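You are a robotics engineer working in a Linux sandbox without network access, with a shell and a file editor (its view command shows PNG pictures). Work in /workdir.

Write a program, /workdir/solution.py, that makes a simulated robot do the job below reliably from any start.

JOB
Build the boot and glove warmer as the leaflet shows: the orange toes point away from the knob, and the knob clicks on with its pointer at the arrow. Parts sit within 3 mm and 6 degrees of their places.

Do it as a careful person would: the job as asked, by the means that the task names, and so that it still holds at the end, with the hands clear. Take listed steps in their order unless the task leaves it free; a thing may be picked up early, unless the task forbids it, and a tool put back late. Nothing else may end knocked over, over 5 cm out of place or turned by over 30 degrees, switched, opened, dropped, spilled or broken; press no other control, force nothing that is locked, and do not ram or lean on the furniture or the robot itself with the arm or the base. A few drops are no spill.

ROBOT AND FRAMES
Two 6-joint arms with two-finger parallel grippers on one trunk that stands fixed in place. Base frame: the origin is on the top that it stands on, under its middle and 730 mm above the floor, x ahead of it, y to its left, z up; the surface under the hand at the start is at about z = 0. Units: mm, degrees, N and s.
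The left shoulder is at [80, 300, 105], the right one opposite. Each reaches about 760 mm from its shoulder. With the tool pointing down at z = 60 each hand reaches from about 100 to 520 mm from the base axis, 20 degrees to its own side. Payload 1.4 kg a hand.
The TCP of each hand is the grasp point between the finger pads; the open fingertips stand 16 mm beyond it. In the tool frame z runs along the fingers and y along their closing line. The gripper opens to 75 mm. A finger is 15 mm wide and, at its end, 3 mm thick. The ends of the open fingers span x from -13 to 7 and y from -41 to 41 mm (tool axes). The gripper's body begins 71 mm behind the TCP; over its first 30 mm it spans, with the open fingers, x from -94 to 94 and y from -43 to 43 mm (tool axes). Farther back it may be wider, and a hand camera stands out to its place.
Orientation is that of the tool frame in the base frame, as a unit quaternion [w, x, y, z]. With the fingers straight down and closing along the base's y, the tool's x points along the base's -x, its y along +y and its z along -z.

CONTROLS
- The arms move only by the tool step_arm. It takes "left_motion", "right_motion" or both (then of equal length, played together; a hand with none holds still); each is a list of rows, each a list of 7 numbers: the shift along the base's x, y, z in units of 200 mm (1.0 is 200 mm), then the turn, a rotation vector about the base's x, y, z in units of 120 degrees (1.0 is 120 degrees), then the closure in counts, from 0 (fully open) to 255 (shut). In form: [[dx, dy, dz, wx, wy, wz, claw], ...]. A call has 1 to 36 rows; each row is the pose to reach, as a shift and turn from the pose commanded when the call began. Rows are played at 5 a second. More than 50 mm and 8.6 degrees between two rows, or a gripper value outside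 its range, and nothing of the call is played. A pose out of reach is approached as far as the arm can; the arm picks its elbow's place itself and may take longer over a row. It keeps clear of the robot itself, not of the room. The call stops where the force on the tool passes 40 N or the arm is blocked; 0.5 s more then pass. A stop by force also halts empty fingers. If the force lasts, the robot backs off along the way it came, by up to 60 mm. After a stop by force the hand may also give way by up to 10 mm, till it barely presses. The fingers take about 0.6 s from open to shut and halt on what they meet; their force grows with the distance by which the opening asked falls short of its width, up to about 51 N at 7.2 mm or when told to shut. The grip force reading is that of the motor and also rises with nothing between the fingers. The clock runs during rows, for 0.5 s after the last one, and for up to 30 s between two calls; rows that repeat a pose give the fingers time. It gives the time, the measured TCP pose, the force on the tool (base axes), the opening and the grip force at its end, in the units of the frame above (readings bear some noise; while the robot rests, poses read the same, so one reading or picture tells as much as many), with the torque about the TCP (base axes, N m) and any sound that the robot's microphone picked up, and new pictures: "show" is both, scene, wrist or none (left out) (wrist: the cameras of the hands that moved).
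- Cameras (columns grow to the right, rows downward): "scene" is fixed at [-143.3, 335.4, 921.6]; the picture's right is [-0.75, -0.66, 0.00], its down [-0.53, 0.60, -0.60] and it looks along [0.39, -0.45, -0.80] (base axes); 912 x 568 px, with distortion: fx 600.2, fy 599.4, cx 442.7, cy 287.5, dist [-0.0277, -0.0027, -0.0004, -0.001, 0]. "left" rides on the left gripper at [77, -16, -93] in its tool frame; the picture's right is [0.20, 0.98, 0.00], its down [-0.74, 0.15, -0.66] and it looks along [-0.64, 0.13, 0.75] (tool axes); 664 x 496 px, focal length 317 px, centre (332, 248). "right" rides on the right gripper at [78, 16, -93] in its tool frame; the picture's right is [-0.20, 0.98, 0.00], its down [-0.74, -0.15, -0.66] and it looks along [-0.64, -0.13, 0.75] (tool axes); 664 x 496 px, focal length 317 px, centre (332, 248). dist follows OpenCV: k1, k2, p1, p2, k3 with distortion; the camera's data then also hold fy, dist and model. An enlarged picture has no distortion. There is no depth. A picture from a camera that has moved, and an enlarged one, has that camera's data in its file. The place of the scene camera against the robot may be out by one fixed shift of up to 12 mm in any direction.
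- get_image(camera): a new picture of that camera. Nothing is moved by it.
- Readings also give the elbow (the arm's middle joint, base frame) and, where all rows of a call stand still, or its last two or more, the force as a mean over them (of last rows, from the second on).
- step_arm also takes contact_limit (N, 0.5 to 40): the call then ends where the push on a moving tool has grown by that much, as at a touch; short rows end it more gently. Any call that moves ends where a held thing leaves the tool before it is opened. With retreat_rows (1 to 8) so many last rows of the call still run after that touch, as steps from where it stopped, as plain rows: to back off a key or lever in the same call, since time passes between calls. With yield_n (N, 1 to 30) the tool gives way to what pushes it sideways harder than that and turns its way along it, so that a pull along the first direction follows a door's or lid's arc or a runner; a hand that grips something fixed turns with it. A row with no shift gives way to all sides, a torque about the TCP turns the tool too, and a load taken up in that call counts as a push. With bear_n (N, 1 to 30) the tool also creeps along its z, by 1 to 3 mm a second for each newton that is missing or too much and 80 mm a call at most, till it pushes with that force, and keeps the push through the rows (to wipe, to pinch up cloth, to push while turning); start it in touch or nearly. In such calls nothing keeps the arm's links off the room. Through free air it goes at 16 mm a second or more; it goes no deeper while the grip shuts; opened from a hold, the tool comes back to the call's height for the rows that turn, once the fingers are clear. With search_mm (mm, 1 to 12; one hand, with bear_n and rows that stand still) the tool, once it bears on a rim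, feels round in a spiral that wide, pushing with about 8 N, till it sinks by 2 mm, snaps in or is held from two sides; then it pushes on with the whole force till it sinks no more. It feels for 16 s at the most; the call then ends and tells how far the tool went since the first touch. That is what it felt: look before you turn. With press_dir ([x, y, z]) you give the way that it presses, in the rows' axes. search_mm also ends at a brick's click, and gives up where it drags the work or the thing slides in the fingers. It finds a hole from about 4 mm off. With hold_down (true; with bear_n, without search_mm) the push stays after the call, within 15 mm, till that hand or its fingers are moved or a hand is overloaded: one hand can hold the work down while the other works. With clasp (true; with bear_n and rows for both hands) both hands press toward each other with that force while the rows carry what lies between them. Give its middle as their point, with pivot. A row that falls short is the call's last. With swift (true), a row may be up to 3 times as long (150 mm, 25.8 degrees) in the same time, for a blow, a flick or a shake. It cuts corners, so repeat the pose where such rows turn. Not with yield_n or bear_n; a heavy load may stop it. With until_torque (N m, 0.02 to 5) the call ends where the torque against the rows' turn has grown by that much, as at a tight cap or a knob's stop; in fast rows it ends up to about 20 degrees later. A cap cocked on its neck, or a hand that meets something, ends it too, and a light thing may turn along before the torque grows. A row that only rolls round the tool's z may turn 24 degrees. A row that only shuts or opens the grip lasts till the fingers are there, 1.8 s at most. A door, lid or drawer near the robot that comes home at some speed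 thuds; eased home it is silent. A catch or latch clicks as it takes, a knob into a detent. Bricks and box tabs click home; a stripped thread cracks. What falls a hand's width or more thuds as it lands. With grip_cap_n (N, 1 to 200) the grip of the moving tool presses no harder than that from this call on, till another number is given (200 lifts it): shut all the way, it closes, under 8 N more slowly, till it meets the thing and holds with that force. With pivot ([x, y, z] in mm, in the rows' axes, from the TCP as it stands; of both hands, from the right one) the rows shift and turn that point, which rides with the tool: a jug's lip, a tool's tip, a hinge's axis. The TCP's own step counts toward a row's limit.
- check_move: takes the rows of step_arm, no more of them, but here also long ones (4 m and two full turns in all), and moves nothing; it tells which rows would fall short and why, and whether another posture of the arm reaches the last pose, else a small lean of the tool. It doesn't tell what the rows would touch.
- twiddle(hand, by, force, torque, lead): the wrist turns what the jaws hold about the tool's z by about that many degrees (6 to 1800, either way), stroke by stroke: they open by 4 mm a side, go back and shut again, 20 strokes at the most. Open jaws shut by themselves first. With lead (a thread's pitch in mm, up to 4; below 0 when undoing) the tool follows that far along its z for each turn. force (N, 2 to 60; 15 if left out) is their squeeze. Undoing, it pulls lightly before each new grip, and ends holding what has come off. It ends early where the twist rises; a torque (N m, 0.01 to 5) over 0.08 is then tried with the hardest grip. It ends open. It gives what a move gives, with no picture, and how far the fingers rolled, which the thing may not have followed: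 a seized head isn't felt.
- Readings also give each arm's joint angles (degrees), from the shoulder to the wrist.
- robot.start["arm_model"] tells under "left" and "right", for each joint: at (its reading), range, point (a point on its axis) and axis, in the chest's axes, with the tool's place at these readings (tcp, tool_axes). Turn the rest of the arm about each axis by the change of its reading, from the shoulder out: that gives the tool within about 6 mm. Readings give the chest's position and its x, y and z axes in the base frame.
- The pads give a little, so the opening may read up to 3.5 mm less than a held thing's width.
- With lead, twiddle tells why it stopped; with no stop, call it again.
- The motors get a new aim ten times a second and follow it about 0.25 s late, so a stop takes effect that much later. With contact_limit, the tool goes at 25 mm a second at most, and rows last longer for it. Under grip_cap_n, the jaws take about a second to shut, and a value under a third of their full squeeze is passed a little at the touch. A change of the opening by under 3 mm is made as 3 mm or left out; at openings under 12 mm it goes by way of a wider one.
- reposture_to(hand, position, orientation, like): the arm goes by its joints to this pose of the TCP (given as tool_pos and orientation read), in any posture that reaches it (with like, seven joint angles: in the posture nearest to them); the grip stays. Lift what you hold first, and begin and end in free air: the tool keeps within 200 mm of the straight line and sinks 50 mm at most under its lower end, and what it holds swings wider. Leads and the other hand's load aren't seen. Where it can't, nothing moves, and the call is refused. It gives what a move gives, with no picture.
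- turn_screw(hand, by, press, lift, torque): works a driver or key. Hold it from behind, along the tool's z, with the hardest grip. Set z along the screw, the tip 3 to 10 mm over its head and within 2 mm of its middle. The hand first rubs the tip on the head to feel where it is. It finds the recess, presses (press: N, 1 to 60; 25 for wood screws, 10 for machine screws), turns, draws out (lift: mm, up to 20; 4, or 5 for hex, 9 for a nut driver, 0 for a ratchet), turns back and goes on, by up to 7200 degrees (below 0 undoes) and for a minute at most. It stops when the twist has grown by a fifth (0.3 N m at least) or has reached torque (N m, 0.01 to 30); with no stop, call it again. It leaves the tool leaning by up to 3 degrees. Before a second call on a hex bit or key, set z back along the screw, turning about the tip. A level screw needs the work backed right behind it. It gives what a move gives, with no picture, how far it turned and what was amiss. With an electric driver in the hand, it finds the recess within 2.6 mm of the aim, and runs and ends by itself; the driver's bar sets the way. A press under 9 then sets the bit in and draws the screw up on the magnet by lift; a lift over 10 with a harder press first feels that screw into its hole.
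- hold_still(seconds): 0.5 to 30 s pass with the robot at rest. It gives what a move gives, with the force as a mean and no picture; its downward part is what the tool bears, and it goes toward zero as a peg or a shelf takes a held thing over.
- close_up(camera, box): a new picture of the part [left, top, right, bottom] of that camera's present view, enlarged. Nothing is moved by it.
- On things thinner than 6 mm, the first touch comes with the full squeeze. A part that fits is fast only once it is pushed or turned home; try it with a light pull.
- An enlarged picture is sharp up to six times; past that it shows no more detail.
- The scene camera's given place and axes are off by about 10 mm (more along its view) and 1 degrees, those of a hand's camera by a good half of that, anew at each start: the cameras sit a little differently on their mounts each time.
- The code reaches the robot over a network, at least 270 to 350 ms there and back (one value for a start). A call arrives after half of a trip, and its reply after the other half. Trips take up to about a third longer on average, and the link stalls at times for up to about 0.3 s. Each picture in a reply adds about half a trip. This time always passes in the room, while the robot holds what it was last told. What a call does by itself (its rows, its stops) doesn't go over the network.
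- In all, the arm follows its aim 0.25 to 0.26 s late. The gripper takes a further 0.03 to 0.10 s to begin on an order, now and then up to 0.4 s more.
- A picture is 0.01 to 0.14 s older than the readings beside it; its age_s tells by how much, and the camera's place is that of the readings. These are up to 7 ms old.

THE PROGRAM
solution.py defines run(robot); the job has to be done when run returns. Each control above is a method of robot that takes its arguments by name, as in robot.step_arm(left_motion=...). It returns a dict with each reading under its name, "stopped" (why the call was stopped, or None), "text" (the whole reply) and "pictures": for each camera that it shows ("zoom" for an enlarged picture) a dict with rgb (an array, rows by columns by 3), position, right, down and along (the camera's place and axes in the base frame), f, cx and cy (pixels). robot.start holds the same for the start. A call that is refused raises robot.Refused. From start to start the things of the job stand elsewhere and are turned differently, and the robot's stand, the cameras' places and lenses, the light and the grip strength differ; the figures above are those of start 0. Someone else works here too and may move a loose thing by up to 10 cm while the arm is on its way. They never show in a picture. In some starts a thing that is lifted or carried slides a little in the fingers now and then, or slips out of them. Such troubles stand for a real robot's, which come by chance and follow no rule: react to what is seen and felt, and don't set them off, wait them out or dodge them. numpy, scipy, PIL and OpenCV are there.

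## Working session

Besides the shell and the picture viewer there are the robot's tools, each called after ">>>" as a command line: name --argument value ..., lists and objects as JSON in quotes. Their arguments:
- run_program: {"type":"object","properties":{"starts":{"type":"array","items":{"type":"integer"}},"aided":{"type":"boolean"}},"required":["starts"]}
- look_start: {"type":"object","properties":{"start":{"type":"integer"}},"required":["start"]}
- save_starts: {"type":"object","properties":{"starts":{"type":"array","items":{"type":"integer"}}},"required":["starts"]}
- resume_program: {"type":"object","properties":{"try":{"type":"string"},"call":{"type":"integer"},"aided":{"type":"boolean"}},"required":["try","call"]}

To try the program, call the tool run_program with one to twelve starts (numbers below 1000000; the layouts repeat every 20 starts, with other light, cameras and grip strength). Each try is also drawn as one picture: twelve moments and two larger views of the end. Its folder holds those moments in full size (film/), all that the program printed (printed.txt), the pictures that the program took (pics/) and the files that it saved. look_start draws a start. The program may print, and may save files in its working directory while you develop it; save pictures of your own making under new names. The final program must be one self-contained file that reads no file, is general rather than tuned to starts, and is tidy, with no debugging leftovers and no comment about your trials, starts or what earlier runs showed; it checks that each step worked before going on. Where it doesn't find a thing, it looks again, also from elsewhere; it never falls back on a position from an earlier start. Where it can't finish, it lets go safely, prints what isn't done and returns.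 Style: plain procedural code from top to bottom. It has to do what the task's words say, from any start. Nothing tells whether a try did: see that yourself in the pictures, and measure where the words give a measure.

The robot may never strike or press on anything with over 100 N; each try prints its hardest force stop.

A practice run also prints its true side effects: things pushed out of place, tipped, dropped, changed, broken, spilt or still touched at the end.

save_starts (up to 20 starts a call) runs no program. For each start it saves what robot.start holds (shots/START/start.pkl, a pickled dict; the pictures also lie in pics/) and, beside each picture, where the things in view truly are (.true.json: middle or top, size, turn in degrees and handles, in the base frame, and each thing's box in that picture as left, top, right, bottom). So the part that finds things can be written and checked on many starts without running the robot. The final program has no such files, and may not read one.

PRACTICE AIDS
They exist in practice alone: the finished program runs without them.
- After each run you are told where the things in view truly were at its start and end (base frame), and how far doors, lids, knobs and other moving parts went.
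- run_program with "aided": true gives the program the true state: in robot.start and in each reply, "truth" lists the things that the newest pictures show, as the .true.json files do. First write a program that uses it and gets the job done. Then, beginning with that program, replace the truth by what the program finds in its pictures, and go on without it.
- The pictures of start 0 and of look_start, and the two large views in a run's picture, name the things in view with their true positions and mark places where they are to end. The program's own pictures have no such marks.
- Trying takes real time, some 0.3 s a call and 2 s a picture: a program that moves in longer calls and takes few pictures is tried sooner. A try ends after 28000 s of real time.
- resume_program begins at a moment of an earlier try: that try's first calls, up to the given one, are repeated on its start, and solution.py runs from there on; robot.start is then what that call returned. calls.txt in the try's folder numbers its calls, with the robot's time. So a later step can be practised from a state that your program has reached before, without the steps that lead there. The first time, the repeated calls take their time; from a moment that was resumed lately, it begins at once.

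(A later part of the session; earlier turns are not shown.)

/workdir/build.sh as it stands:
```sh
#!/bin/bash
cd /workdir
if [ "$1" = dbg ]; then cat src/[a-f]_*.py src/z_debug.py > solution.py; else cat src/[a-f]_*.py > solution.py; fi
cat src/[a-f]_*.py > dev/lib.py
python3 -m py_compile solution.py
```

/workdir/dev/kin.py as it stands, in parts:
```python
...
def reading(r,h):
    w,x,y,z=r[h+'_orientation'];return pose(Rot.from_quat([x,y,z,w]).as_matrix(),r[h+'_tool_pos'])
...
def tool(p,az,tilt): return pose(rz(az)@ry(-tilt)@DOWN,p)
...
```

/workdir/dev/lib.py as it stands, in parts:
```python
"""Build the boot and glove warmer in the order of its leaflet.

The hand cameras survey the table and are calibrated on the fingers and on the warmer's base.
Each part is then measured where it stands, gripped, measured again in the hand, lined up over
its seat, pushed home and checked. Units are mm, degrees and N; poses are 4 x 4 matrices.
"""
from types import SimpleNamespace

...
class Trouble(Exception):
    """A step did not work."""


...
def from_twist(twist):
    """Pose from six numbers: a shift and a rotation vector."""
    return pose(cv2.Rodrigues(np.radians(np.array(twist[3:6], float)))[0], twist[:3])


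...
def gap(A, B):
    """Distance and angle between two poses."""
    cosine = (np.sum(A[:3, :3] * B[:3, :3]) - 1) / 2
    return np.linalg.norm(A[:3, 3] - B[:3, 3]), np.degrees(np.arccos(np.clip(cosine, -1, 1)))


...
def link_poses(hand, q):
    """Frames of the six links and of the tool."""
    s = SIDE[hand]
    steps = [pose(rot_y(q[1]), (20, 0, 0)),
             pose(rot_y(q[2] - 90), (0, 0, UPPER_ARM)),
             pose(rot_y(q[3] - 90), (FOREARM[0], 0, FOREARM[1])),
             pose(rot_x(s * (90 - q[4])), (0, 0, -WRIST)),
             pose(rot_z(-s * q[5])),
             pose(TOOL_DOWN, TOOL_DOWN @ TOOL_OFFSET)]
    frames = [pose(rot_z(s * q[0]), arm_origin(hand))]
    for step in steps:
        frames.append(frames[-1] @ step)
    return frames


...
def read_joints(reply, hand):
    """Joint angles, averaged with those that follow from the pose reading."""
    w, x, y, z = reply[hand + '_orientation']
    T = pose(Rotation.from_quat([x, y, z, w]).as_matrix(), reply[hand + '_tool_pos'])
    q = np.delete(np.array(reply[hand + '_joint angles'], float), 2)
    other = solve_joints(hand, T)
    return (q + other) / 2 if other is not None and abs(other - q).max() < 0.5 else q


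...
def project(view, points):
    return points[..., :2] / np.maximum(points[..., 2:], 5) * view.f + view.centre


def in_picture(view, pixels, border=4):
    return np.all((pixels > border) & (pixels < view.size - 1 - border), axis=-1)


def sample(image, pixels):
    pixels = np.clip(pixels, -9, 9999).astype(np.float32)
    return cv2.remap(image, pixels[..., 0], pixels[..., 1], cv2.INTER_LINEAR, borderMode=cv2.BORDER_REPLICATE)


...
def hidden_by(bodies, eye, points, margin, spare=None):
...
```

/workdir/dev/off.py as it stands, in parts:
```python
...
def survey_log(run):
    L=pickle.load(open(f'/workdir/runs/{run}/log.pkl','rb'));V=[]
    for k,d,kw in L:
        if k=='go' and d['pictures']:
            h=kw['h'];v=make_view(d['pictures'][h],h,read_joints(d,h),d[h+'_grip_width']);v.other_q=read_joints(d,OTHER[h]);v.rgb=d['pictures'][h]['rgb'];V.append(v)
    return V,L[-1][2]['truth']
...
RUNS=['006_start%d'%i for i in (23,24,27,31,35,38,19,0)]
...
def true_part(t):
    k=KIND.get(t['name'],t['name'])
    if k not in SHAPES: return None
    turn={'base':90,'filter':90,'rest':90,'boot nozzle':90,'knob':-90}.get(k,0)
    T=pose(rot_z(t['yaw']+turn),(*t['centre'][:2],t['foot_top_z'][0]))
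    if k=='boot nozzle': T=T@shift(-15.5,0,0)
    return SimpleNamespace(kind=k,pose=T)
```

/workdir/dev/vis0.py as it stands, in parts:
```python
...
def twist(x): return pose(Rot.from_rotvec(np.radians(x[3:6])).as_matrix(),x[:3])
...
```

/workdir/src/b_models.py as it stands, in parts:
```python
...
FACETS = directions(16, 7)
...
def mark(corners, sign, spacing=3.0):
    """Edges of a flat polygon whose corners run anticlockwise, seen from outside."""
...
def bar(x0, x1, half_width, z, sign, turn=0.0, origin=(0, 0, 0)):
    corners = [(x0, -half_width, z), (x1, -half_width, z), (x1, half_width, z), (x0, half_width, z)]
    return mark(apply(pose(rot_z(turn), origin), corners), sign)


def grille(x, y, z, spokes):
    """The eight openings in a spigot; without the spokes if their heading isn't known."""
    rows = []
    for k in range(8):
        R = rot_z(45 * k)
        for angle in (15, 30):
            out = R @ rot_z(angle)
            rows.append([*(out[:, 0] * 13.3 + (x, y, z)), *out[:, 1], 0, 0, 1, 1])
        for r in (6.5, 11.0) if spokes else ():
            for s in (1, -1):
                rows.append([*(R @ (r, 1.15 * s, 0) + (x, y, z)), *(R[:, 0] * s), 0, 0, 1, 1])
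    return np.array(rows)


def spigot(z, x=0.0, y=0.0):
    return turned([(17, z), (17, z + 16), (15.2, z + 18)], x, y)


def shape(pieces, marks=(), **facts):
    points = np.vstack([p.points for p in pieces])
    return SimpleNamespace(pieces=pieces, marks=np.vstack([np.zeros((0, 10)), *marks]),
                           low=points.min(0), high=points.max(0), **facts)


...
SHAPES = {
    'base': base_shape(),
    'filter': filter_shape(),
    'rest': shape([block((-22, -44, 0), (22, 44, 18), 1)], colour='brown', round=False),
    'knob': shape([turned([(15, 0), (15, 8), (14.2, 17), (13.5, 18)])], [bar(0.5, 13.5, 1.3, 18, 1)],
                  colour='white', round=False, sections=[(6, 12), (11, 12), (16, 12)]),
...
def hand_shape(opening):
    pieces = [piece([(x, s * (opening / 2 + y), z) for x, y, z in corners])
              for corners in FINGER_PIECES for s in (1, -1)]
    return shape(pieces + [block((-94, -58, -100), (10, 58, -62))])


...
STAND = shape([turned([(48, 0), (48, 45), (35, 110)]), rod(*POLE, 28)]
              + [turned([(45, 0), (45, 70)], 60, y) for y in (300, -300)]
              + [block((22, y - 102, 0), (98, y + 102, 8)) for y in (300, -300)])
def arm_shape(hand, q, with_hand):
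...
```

View /workdir/tmp/a.png

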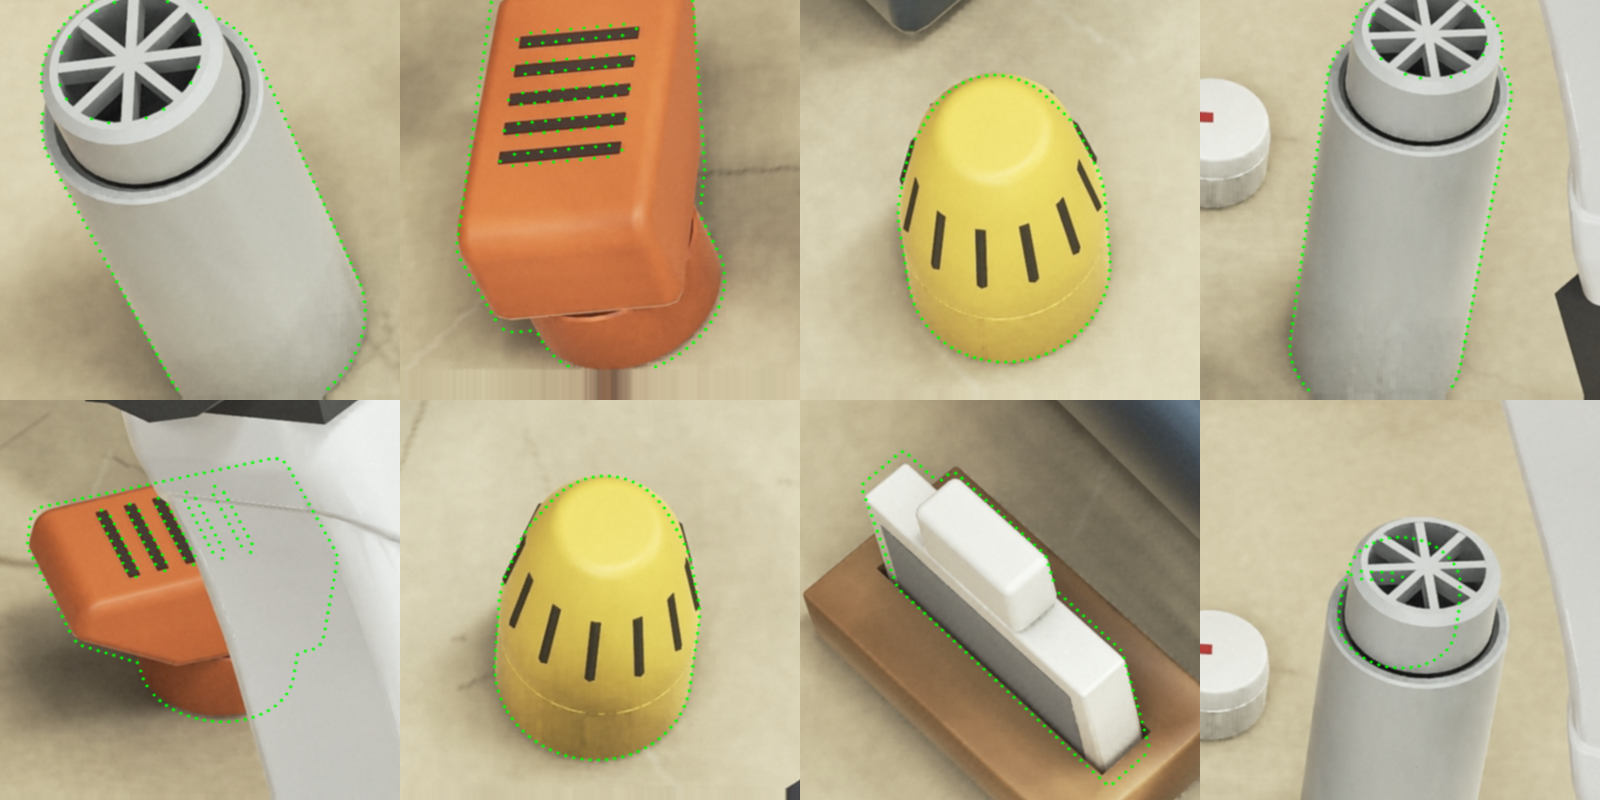

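```bash
cd /workdir && cat dev/e3.py tmp/s1.py dev/kin.py | head -120; cat shots/0/pics/000_scene.true.json | python3 -c "
import json,sys
d=json.load(sys.stdin)
print(type(d), d.keys() if isinstance(d,dict) else len(d))
for t in (d if isinstance(d,list) else d.get('things',d)): print(t)
" | cut -c1-260
```

```text
def run(robot):
    rec('start',robot.start)
    rng=np.random.default_rng(1)
    go(robot,'left',fk('left',np.array([30,-20,100,70,90,0.])))
    h='right';r=go(robot,h,fk(h,np.array([0,0,95,70,90,0.])))
    A=reading(r,h);q0=ik(h,A);out=[]
    while len(out)<700:
        yaw=rng.uniform(-130,130) if len(out)%2 else rng.uniform(60,125);rr=rng.uniform(90,330)
        T=tool((60+rr*np.cos(np.radians(yaw)),-300+rr*np.sin(np.radians(yaw)),rng.choice([20,50,80,120,200,280])),yaw+rng.choice([rng.uniform(-110,110),rng.uniform(-30,30)]),rng.uniform(-10,60))
        q=ik(h,T)
        if margin(q)<2: continue
        qm=q0.copy();qm[0]=q[0]
        Q=[q0+(qm-q0)*t for t in np.linspace(0,1,7)[1:]]+[qm+(q-qm)*t**.7 for t in np.linspace(0,1,25)[1:]]
        try: c=robot.check_move(right_motion=[row(A,fk(h,x),0) for x in Q])
        except Exception as e: print(e);continue
        out.append((Q,c['text']))
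    pickle.dump(out,open('chk.pkl','wb'))
    for o in out[:4]: print(o[1][:300])
import sys;sys.path.insert(0,'dev')
from vis0 import *
import pickle,re
from scipy.optimize import least_squares
np.set_printoptions(precision=1,suppress=True,linewidth=170)
def ray(i,uv):
    p=pickle.load(open(f'shots/{i}/start.pkl','rb'))['pictures']['scene']
    u=cv2.undistortPoints(np.float32([[uv]]),np.array([[p['f'],0,p['cx']],[0,p['fy'],p['cy']],[0,0,1]]),np.array(p['dist']))[0,0]
    d=campose(p)[:3,:3]@[*u,1];return p['position'],d/np.linalg.norm(d)
def tri(o):
    A=0;b=0
    for i,uv in o:
        c,d=ray(i,uv);M=np.eye(3)-np.outer(d,d);A=A+M;b=b+M@c
    return np.linalg.solve(A,b)
D=pickle.load(open('runs/005_start1/chk.pkl','rb'))
X=[];Y=[]
from collections import Counter
print(Counter(re.sub(r'[-\d.]+','',t.split('(row')[1].split(';')[0]) if '(row' in t else t for Q,t in D))
for Q,t in D:
    bad=[int(x) for x in re.findall(r'\d+',t.split('(')[0])]
    if bad and 'body' not in t: continue
    n=bad[0] if bad else 31
    if n<=7: continue
    for k in range(max(7,n-3),min(n,30)+1):
        X.append(Q[k-1]);Y.append(k==n)
    if bad and n<28 and n+2 in bad: X.append(Q[n+1]);Y.append(True)
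X=np.array(X);Y=np.array(Y);print(len(Y),Y.sum())
F=np.array([frames('right',q) for q in X])
def line(a,b,n): return np.linspace(a,b,n)
def sd(P,a,b):
    a=np.broadcast_to(a,(len(P),3))[:,None];b=np.broadcast_to(b,(len(P),3))[:,None];d=b-a
    t=np.clip(((P-a)*d).sum(-1)/(d*d).sum(-1),0,1);return np.linalg.norm(P-a-t[...,None]*d,axis=-1)
H=[(77,16,-93,14),(50,12,-100,8),(20,6,-108,8)]+[(x,y*s,z,r) for s in(1,-1) for x,y,z,r in[(1,39,11,5),(0,41,-3,7),(-12,41,-2,6),(-2,45,-20,9),(-26,43,-20,8),(-3,47,-42,11),(-25,46,-42,11),(-48,45,-42,10)]]+[(x,y,-78,16) for x in(-2,-40,-78) for y in(-42,0,42)]+[(-44,0,z,32) for z in(-110,-140,-166)]
H=np.array(H,float);W=np.einsum('nij,pj->npi',F[:,6,:3,:3],H[:,:3])+F[:,6,None,:3,3]
def cl(x):
    o=[sd(W,(60,-300,0),(60,-300,x[0]))-x[1],sd(W,F[:,1,:3,3]+F[:,1,:3,0]*x[2],F[:,2,:3,3]+F[:,1,:3,0]*x[3])-x[4],sd(W,(x[10],0,0),(x[10],0,x[5]))-x[6],sd(W,(x[7],0,100),(x[8],0,560))-x[9]]
    return (np.array(o)-H[:,3]).min(2)
def res(x):
    c=cl(x).min(0);return np.r_[np.where(Y,np.maximum(c+1,0),np.minimum(c-1,0)),(x-x0)*.05]
x0=np.array([50,70,0,0,45,50,45,0,-160,25,0.])
r=least_squares(res,x0,loss='soft_l1');print(r.x);c=cl(r.x)
for j in range(4):
    k=c.argmin(0)==j;print(j,(k&Y).sum(),np.percentile(c[j][k&Y],[50,90,100]),np.percentile(c[j][k&~Y],[0,1,5]))
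k=Y&(c.min(0)>8);print(X[k],c[:,k].T)
import numpy as np
from scipy.spatial.transform import Rotation as Rot
SIDE={'left':-1.0,'right':1.0}
LO=np.array([-148,-88,2,-88,2,-118.]);HI=np.array([173,118,175,88,178,118.])
DOWN=np.diag([-1.,1,-1])
def rx(a):
    c,s=np.cos(np.radians(a)),np.sin(np.radians(a));return np.array([[1,0,0],[0,c,-s],[0,s,c]])
def ry(a):
    c,s=np.cos(np.radians(a)),np.sin(np.radians(a));return np.array([[c,0,s],[0,1,0],[-s,0,c]])
def rz(a):
    c,s=np.cos(np.radians(a)),np.sin(np.radians(a));return np.array([[c,-s,0],[s,c,0],[0,0,1]])
def pose(R=np.eye(3),p=(0,0,0)):
    T=np.eye(4);T[:3,:3]=R;T[:3,3]=p;return T
def frames(h,q):
    s=SIDE[h]
    a=pose(rz(s*q[0]),(60,-300*s,104.9))
    b=a@pose(ry(q[1]),(20,0,0))
    c=b@pose(ry(q[2]-90),(0,0,264))
    d=c@pose(ry(q[3]-90),(245,0,60))
    e=d@pose(rx(-s*(q[4]-90)),(0,0,-74))
    f=e@pose(rz(-s*q[5]))
    return [a,b,c,d,e,f,f@pose(DOWN,(-44,0,-166.3))]
def fk(h,q): return frames(h,q)[-1]
def ik(h,T):
    s=SIDE[h];R=T[:3,:3]
    W=T[:3,3]-44*R[:,0]-166.3*R[:,2]-np.array([60,-300*s,104.9])
    yaw=np.degrees(np.arctan2(W[1],W[0]))
    M=rz(-yaw)@R@DOWN
    pitch=np.degrees(np.arctan2(M[0,2],M[2,2]));side=np.degrees(np.arcsin(-np.clip(M[1,2],-1,1)));roll=np.degrees(np.arctan2(M[1,0],M[1,1]))
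    x=np.hypot(W[0],W[1])-20+74*np.sin(np.radians(pitch));z=W[2]+74*np.cos(np.radians(pitch))
    L=np.hypot(245,60);d=np.hypot(x,z)
    if not 20<d<264+L: return None
    a=np.degrees(np.arctan2(x,z)-np.arccos((264**2+d*d-L*L)/(2*264*d)))
    b=np.degrees(np.arccos((d*d-264**2-L*L)/(2*264*L))+np.arctan2(60,245))
    return np.array([s*yaw,a,b,pitch-a-b+180,90-s*side,-s*roll])
def margin(q): return -99 if q is None else min((q-LO).min(),(HI-q).min())
def reading(r,h):
    w,x,y,z=r[h+'_orientation'];return pose(Rot.from_quat([x,y,z,w]).as_matrix(),r[h+'_tool_pos'])
def joints(r,h): return np.delete(np.array(r[h+'_joint angles']),2)
def tool(p,az,tilt): return pose(rz(az)@ry(-tilt)@DOWN,p)
def row(A,B,g):
    return [*((B[:3,3]-A[:3,3])/200),*(np.degrees(Rot.from_matrix(B[:3,:3]@A[:3,:3].T).as_rotvec())/120),g]
def dist(A,B): return np.linalg.norm(B[:3,3]-A[:3,3]),np.degrees(Rot.from_matrix(B[:3,:3]@A[:3,:3].T).magnitude())
<class 'dict'> dict_keys(['time_s', 'things'])
{'name': 'short tube', 'centre': [159.0, 9.0, 44.0], 'size': [42.0, 42.0, 88.0], 'yaw': 46.0, 'tilt': 0, 'foot_top_z': [0.0, 88.0], 'box': [428, 369, 455, 414]}
{'name': 'short tube', 'centre': [425.0, -105.0, 44.0], 'size': [42.0, 42.0, 88.0], 'yaw': -100.0, 'tilt': 0, 'foot_top_z': [0.0, 88.0], 'box': [361, 247, 386, 291]}
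{'name': 'short tube', 'centre': [232.0, -528.0, 44.0], 'size': [42.0, 42.0, 88.0], 'yaw': -67.0, 'tilt': 0, 'foot_top_z': [0.0, 88.0], 'box': [568, 172, 593, 214]}
{'name': 'short tube', 'centre': [267.0, -423.0, 44.0], 'size': [42.0, 42.0, 88.0], 'yaw': -81.0, 'tilt': 0, 'foot_top_z': [0.0, 88.0], 'box': [525, 192, 550, 235]}
{'name': 'long tube', 'centre': [149.0, 214.0, 59.0], 'size': [42.0, 42.0, 118.0], 'yaw': -169.0, 'tilt': 0, 'foot_top_z': [0.0, 118.0], 'box': [338, 463, 375, 514]}
{'name': 'boot nozzle', 'centre': [40.0, 112.0, 28.0], 'size': [42.0, 73.0, 56.0], 'yaw': -9.0, 'tilt': 0, 'foot_top_z': [0.0, 56.0], 'box': [432, 460, 485, 512]}
{'name': 'glove nozzle', 'centre': [228.0, 117.0, 32.0], 'size': [42.0, 42.0, 64.0], 'yaw': -14.0, 'tilt': 0, 'foot_top_z': [0.0, 64.0], 'box': [353, 401, 380, 436]}
{'name': 'long tube', 'centre': [472.0, -568.0, 59.0], 'size': [42.0, 42.0, 118.0], 'yaw': 45.0, 'tilt': 0, 'foot_top_z': [0.0, 118.0], 'box': [490, 105, 512, 156]}
{'name': 'boot nozzle', 'centre': [146.0, -458.0, 28.0], 'size': [42.0, 73.0, 56.0], 'yaw': -113.0, 'tilt': 0, 'foot_top_z': [0.0, 56.0], 'box': [581, 215, 601, 242]}
{'name': 'glove nozzle', 'centre': [415.0, -452.0, 32.0], 'size': [42.0, 42.0, 64.0], 'yaw': -16.0, 'tilt': 0, 'foot_top_z': [0.0, 64.0], 'box': [478, 163, 499, 195]}
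{'name': 'air filter', 'centre': [312.0, 27.0, 36.0], 'size': [70.0, 12.0, 62.0], 'yaw': 5.0, 'tilt': 0, 'foot_top_z': [5.0, 67.0], 'box': [349, 333, 386, 368]}
{'name': 'timer knob', 'centre': [385.0, -527.0, 9.0], 'size': [30.0, 30.0, 18.0], 'yaw': -1.0, 'tilt': 0, 'foot_top_z': [0.0, 18.0], 'box': [513, 166, 526, 181]}
{'name': 'work glove box', 'centre': [400.0, 395.0, 40.0], 'size': [190.0, 300.0, 80.0], 'yaw': -92.0, 'tilt': 0, 'foot_top_z': [0.0, 80.0], 'box': [36, 378, 269, 588]}
{'name': 'snow boot box', 'centre': [400.0, -795.0, 60.0], 'size': [210.0, 320.0, 120.0], 'yaw': -88.0, 'tilt': 0, 'foot_top_z': [0.0, 120.0], 'box': [500, 31, 659, 165]}
{'name': 'filter rest', 'centre': [312.0, 27.0, 9.0], 'size': [88.0, 44.0, 18.0], 'yaw': 5.0, 'tilt': 0, 'foot_top_z': [0.0, 18.0], 'box': [342, 334, 397, 381]}
{'name': 'flower pot', 'centre': [680.0, 420.0, 60.0], 'size': [140.0, 137.0, 120.0], 'yaw': -90.0, 'tilt': 0, 'foot_top_z': [0.0, 120.0], 'box': [-26, 320, 89, 416]}
```

```bash
cd /workdir
cat > src/a_geom.py <<'E'
"""Build the boot and glove warmer in the order of its leaflet.

The hand cameras survey the table and are calibrated on the fingers and on the things they see.
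Each part is then measured where it stands, gripped, measured again in the hand, lined up over
its seat, pushed home and checked. Units are mm, degrees and N; poses are 4 x 4 matrices, and
most functions of poses and joint angles also take arrays of them.
"""
from types import SimpleNamespace

import cv2
import numpy as np
from scipy.spatial.transform import Rotation


class Trouble(Exception):
    """A step did not work."""


# ---------------------------------------------------------------- poses

def rotation(axis, angle):
    c, s = np.cos(np.radians(angle)), np.sin(np.radians(angle))
    i, j = (axis + 1) % 3, (axis + 2) % 3
    T = np.zeros(np.shape(angle) + (4, 4))
    T[..., axis, axis] = T[..., 3, 3] = 1
    T[..., i, i], T[..., i, j], T[..., j, i], T[..., j, j] = c, -s, s, c
    return T


def rot_x(angle):
    return rotation(0, angle)


def rot_y(angle):
    return rotation(1, angle)


def rot_z(angle):
    return rotation(2, angle)


def shift(x, y, z):
    T = np.zeros(np.broadcast(x, y, z).shape + (4, 4)) + np.eye(4)
    T[..., 0, 3], T[..., 1, 3], T[..., 2, 3] = x, y, z
    return T


def pose(axes, position):
    T = np.eye(4)
    T[:3, :3], T[:3, 3] = axes, position
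    return T


def inverse(T):
    return np.linalg.inv(T)


def apply(T, points):
    if np.ndim(points) == 1:
        return T[..., :3, :3] @ points + T[..., :3, 3]
    return np.asarray(points) @ T[..., :3, :3].swapaxes(-1, -2) + T[..., None, :3, 3]


def from_twist(twist):
    """Pose from six numbers: a shift and a rotation vector."""
    return pose(cv2.Rodrigues(np.radians(np.array(twist[3:6], float)))[0], twist[:3])


def to_twist(T):
    return np.r_[T[:3, 3], Rotation.from_matrix(T[:3, :3]).as_rotvec(degrees=True)]


def gap(A, B):
    """Distance and angle between two poses."""
    cosine = (np.sum(A[..., :3, :3] * B[..., :3, :3], axis=(-1, -2)) - 1) / 2
    return np.linalg.norm(A[..., :3, 3] - B[..., :3, 3], axis=-1), np.degrees(np.arccos(np.clip(cosine, -1, 1)))


def heading(T):
    return np.degrees(np.arctan2(T[1, 0], T[0, 0]))


def lean(T):
    return np.degrees(np.arccos(np.clip(T[..., 2, 2], -1, 1)))


# ---------------------------------------------------------------- the arms

SIDE = {'left': -1.0, 'right': 1.0}
OTHER = {'left': 'right', 'right': 'left'}
JOINT_LOW = np.array([-148.0, -88, 2, -88, 2, -118])
JOINT_HIGH = np.array([173.0, 118, 150, 88, 178, 118])
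TOOL_DOWN = rot_y(180)
UPPER_ARM, FOREARM, WRIST = 264.0, (245.0, 60.0), 74.0
TOOL_OFFSET = np.array([44.0, 0, 166.3])
LINK_MASSES = [(1, (0, 0, 132), 1.4), (2, (122, 0, 40), 1.0), (3, (20, 0, -50), 0.45),
               (4, (0, 0, -30), 0.4), (5, (0, 0, -80), 0.6)]


def arm_origin(hand):
    return np.array([60.0, -300 * SIDE[hand], 104.9])


def link_poses(hand, q):
    """Frames of the six links and of the tool."""
    s, q = SIDE[hand], np.moveaxis(q, -1, 0)
    frames = [shift(*arm_origin(hand)) @ rot_z(s * q[0])]
    for step in (shift(20, 0, 0) @ rot_y(q[1]),
                 shift(0, 0, UPPER_ARM) @ rot_y(q[2] - 90),
                 shift(FOREARM[0], 0, FOREARM[1]) @ rot_y(q[3] - 90),
                 shift(0, 0, -WRIST) @ rot_x(s * (90 - q[4])),
                 rot_z(-s * q[5]),
                 TOOL_DOWN @ shift(*TOOL_OFFSET)):
        frames.append(frames[-1] @ step)
    return frames


def tool_pose(hand, q):
    return link_poses(hand, q)[-1]


def solve_joints(hand, T):
    """Elbow-up joint angles for a tool pose, with NaN among them if it is too far away."""
    s = SIDE[hand]
    wrist = apply(T, -TOOL_OFFSET) - arm_origin(hand)
    yaw = np.arctan2(wrist[..., 1], wrist[..., 0])
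    M = rot_z(-np.degrees(yaw)) @ T @ TOOL_DOWN
    pitch = np.arctan2(M[..., 0, 2], M[..., 2, 2])
    side = np.arcsin(-np.clip(M[..., 1, 2], -1, 1))
    roll = np.arctan2(M[..., 1, 0], M[..., 1, 1])
    x = np.hypot(wrist[..., 0], wrist[..., 1]) - 20 + WRIST * np.sin(pitch)
    z = wrist[..., 2] + WRIST * np.cos(pitch)
    a, b, d = UPPER_ARM, np.hypot(*FOREARM), np.hypot(x, z)
    d = np.where((d > 20) & (d < a + b - 3), d, np.nan)
    shoulder = np.arctan2(x, z) - np.arccos((a * a + d * d - b * b) / (2 * a * d))
    elbow = np.arccos((d * d - a * a - b * b) / (2 * a * b)) + np.arctan2(FOREARM[1], FOREARM[0])
    return np.degrees(np.stack([s * yaw, shoulder, elbow, pitch - shoulder - elbow + np.pi,
                                np.pi / 2 - s * side, -s * roll], axis=-1))


def gravity_torques(hand, q):
    """Torques of the arm's own weight about its six joints, in N m, counting the pitch joints only."""
    frames = link_poses(hand, q)
    torques = np.zeros(np.shape(q))
    for link, centre, mass in LINK_MASSES:
        for joint in range(1, min(link, 3) + 1):
            lever = apply(frames[link], centre) - frames[joint][..., :3, 3]
            torques[..., joint] += 0.00981 * mass * np.sum(lever * frames[0][..., :3, 0], axis=-1)
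    return torques


def read_joints(reply, hand):
    """Joint angles, averaged with those that follow from the pose reading."""
    w, x, y, z = reply[hand + '_orientation']
    other = solve_joints(hand, pose(Rotation.from_quat([x, y, z, w]).as_matrix(), reply[hand + '_tool_pos']))
    q = np.delete(np.array(reply[hand + '_joint angles'], float), 2)
    return (q + other) / 2 if np.all(abs(other - q) < 0.5) else q


def camera_mount(hand):
    s = SIDE[hand]
    axes = np.array([[-0.2035 * s, 0.979, 0], [-0.7385, -0.1535 * s, -0.6565], [-0.643, -0.1335 * s, 0.754]])
    return pose(Rotation.from_matrix(axes.T).as_matrix(), (77.0, 16.0 * s, -93.0))


# ---------------------------------------------------------------- calibration
# One state vector holds, for each arm, six joint offsets, the error of the camera's mount and the
# sag of the three pitch joints, and after them the place and heading of each thing on the table.

MOUNT = {hand: camera_mount(hand) for hand in SIDE}
ARM_STATE = {'left': slice(0, 15), 'right': slice(15, 30)}
ARM_MEAN = [0.0] * 12 + [0.3, 0.05, 0.5]
ARM_SPREAD = [1.0, 1.2, 1.0, 2.0, 2.0, 3.0, 4.0, 4.0, 8.0] + [0.6] * 3 + [0.15, 0.1, 0.4]
JOINT_PLAY = np.array([0.12, 0.08, 0.08, 0.15, 0.15, 0.15])


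def joint_errors(state, hand, q):
    arm = state[ARM_STATE[hand]]
    return arm[:6] + np.r_[0, arm[12:15], 0, 0] * gravity_torques(hand, q)


def true_joints(state, hand, q):
    return q + joint_errors(state, hand, q)


def true_tool(state, hand, q):
    return tool_pose(hand, true_joints(state, hand, q))


def true_mount(state, hand):
    return MOUNT[hand] @ from_twist(state[ARM_STATE[hand]][6:12])


def true_camera(state, hand, q):
    return true_tool(state, hand, q) @ true_mount(state, hand)


def joint_room(state, hand, q):
    """Degrees left to the nearest joint limit at these true angles."""
    q = q - state[ARM_STATE[hand]][:6]
    return np.nan_to_num(np.minimum(q - JOINT_LOW, JOINT_HIGH - q).min(-1), nan=-99)


def thing_pose(state, thing):
    x, y, turn = state[thing.slot]
    return shift(x, y, 0) @ rot_z(turn) @ thing.stance


E
python3 - <<'E'
s=open('/workdir/src/b_models.py').read()
s=s.replace("return mark(apply(pose(rot_z(turn), origin), corners), sign)","return mark(apply(shift(*origin) @ rot_z(turn), corners), sign)")
old=s[s.index("def grille"):s.index("def spigot")]
new='''def grille(x, y, z, spokes):
    """The eight openings in a spigot; without the spokes if their heading isn't known."""
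    rows = []
    for k in range(8):
        for angle in (15, 30):
            T = shift(x, y, z) @ rot_z(45 * k + angle)
            rows.append([*apply(T, (13.3, 0, 0)), *T[:3, 1], 0, 0, 1, 1])
        T = shift(x, y, z) @ rot_z(45 * k)
        for r in (6.5, 11.0) if spokes else ():
            rows += [[*apply(T, (r, 1.15 * s, 0)), *T[:3, 0] * s, 0, 0, 1, 1] for s in (1, -1)]
    return np.array(rows)


'''
s=s.replace(old,new)
open('/workdir/src/b_models.py','w').write(s)
E
cat > tmp/col.py <<'E'
import sys;sys.path.insert(0,'dev')
from off import *
cal=pickle.load(open('tmp/cal6.pkl','rb'))
rng=np.random.default_rng(0)
S={}
for run in RUNS:
    V,tr=survey_log(run);P=[p for p in map(true_part,tr) if p];state,Q=cal[run]
    for v,q in zip(V,Q):
        C=true_camera(state,v.hand,q);W=inverse(C);B=[(SHAPES[p.kind],p.pose) for p in P]
        R=[(hand_shape(v.opening),true_tool(state,v.hand,q)),(arm_shape(v.hand,q,False),np.eye(4)),(arm_shape(OTHER[v.hand],v.other_q,True),np.eye(4)),(STAND,np.eye(4))]
        g=np.c_[rng.uniform(0,380,3000),rng.uniform(-600,600,3000),np.zeros(3000)];c=apply(W,g)
        g=g[(c[:,2]>50)&in_picture(v,project(v,c))];g=g[~hidden_by(B+R,C[:3,3],g,8)]
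        if len(g)<50: print('few');continue
        tab=sample(v.image,project(v,apply(W,g))[None])[0];t=np.median(tab,0)
        if run[-2:] in('23','31','t0'):print(run,v.hand,len(g),t)
        S.setdefault('table',[]).append(np.log(tab+4)-np.log(t+4))
        for p,b in zip(P,B):
            f=b[0];pts=rng.uniform(f.low,f.high,(400,3));ins=np.zeros(400,bool)
            for pc in f.pieces: ins|=(pts@FACETS.T-pc.reach).max(1)<-5
            g=apply(p.pose,pts[ins]);c=apply(W,g);g=g[(c[:,2]>50)&(c[:,2]<550)&in_picture(v,project(v,c))]
            if len(g): g=g[~hidden_by([x for x in B if x is not b]+R,C[:3,3],g,5)]
            if len(g): S.setdefault(p.kind,[]).append(np.log(sample(v.image,project(v,apply(W,g))[None])[0]+4)-np.log(t+4))
im=np.full((1000,1500,3),255,'u1')
cols={'table':(120,180,200),'base':(200,80,0),'filter':(200,0,200),'rest':(20,60,120),'knob':(0,180,0),'short tube':(0,0,0),'long tube':(130,130,130),'glove nozzle':(0,220,230),'boot nozzle':(0,110,255)}
for k in ['table']+[k for k in S if k!='table']:
    a=np.vstack(S[k]);a=a[rng.permutation(len(a))[:4000]];L=a.mean(1);w=a[:,0]-a[:,2];g=a[:,0]-a[:,1]
    print(k,len(a),*[np.percentile(x,[2,10,50,90,98]).round(2).tolist() for x in (L,w,g)])
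    for l,x,y in zip(L,w,g):
        cv2.circle(im,(int(500+x*400),int(150-l*180)),1,cols[k],-1);cv2.circle(im,(int(500+x*400),int(900-y*280)),1,cols[k],-1)
cv2.imwrite('tmp/a.png',im)
E
python3 - <<'E'
s=open('/workdir/dev/off.py').read()
s=s.replace("T=pose(rot_z(t['yaw']+turn),(*t['centre'][:2],t['foot_top_z'][0]))","T=shift(*t['centre'][:2],t['foot_top_z'][0])@rot_z(t['yaw']+turn)")
open('/workdir/dev/off.py','w').write(s)
E
./build.sh && python3 tmp/col.py
```

```text
006_start23 left 527 [124.6  96.8  83.7]
006_start23 left 415 [209.  195.4 159. ]
006_start23 left 512 [216.7 204.3 173.1]
006_start23 left 200 [141.  103.7  84.2]
006_start23 left 733 [133.6 105.3  95.6]
006_start23 left 552 [116.6  97.7  84.6]
006_start23 right 161 [164.2 146.9 108.4]
006_start23 right 1147 [167.6  98.2  89. ]
006_start23 right 1006 [206.  178.5 144.5]
006_start23 right 90 [178.  157.8 116.5]
006_start23 right 309 [199.2 183.  145.3]
006_start23 right 165 [191.  177.3 142.7]
006_start31 left 476 [176.2 130.3 102.9]
006_start31 left 489 [254.2 252.6 193.7]
006_start31 left 502 [254.  236.3 180.1]
006_start31 left 169 [185.2 127.1  97.7]
006_start31 left 736 [181.2 141.9 116.5]
006_start31 left 490 [157.6 123.9  95.5]
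006_start31 right 164 [229.9 205.9 157.2]
006_start31 right 1105 [151.6 119.9 103. ]
006_start31 right 909 [215.6 183.4 139.8]
006_start31 right 86 [187.4 168.2 129.1]
006_start31 right 405 [218.8 197.1 153.9]
006_start31 right 275 [211.3 190.5 146.9]
006_start0 left 495 [175.7 141.3 100.6]
006_start0 left 553 [186.5 160.5 120.8]
006_start0 left 415 [186.  158.8 118.1]
006_start0 left 226 [184.1  56.8  71.3]
006_start0 left 687 [169.7 121.6  91.2]
006_start0 left 569 [140.4  69.3  66.2]
006_start0 right 268 [183.5 161.8 120.6]
006_start0 right 1004 [175.7 145.1 105.2]
006_start0 right 820 [177.  147.9 107.6]
006_start0 right 105 [171.3 149.3 110.7]
006_start0 right 485 [209.5 185.9 140.1]
006_start0 right 280 [183.1 162.6 122.3]
table 4000 [-1.07, -0.53, -0.01, 0.2, 0.48] [-1.07, -0.37, -0.02, 0.2, 0.99] [-0.58, -0.31, -0.01, 0.14, 1.07]
short tube 4000 [-2.28, -1.93, -1.59, -0.89, 0.04] [-0.4, -0.33, -0.15, 0.02, 0.21] [-0.24, -0.1, -0.03, 0.03, 0.21]
long tube 4000 [-0.88, -0.61, -0.16, 0.06, 0.16] [-0.32, -0.28, -0.2, -0.03, 0.08] [-0.13, -0.09, -0.05, 0.01, 0.07]
boot nozzle 4000 [-1.3, -0.92, -0.45, -0.15, 0.01] [0.05, 0.46, 0.93, 1.27, 1.43] [-0.22, 0.22, 0.56, 0.77, 1.07]
glove nozzle 4000 [-1.0, -0.69, -0.27, -0.05, 0.18] [0.04, 0.43, 0.87, 1.06, 1.29] [-0.38, 0.0, 0.08, 0.21, 0.27]
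filter 548 [-1.31, -0.97, 0.01, 0.31, 0.38] [-0.39, -0.29, -0.21, -0.01, 0.22] [-0.31, -0.1, -0.05, 0.01, 0.15]
base 4000 [-2.15, -1.22, -0.78, -0.5, -0.34] [-0.76, -0.69, -0.61, -0.49, -0.33] [-0.31, -0.28, -0.24, -0.18, -0.04]
rest 457 [-1.48, -1.26, -0.83, -0.44, -0.15] [-0.18, -0.09, 0.43, 0.65, 0.75] [-0.06, -0.02, 0.24, 0.34, 0.46]
knob 1165 [-0.27, -0.06, 0.2, 0.33, 0.43] [-0.37, -0.3, -0.23, -0.0, 0.09] [-0.11, -0.08, -0.05, 0.03, 0.09]
```

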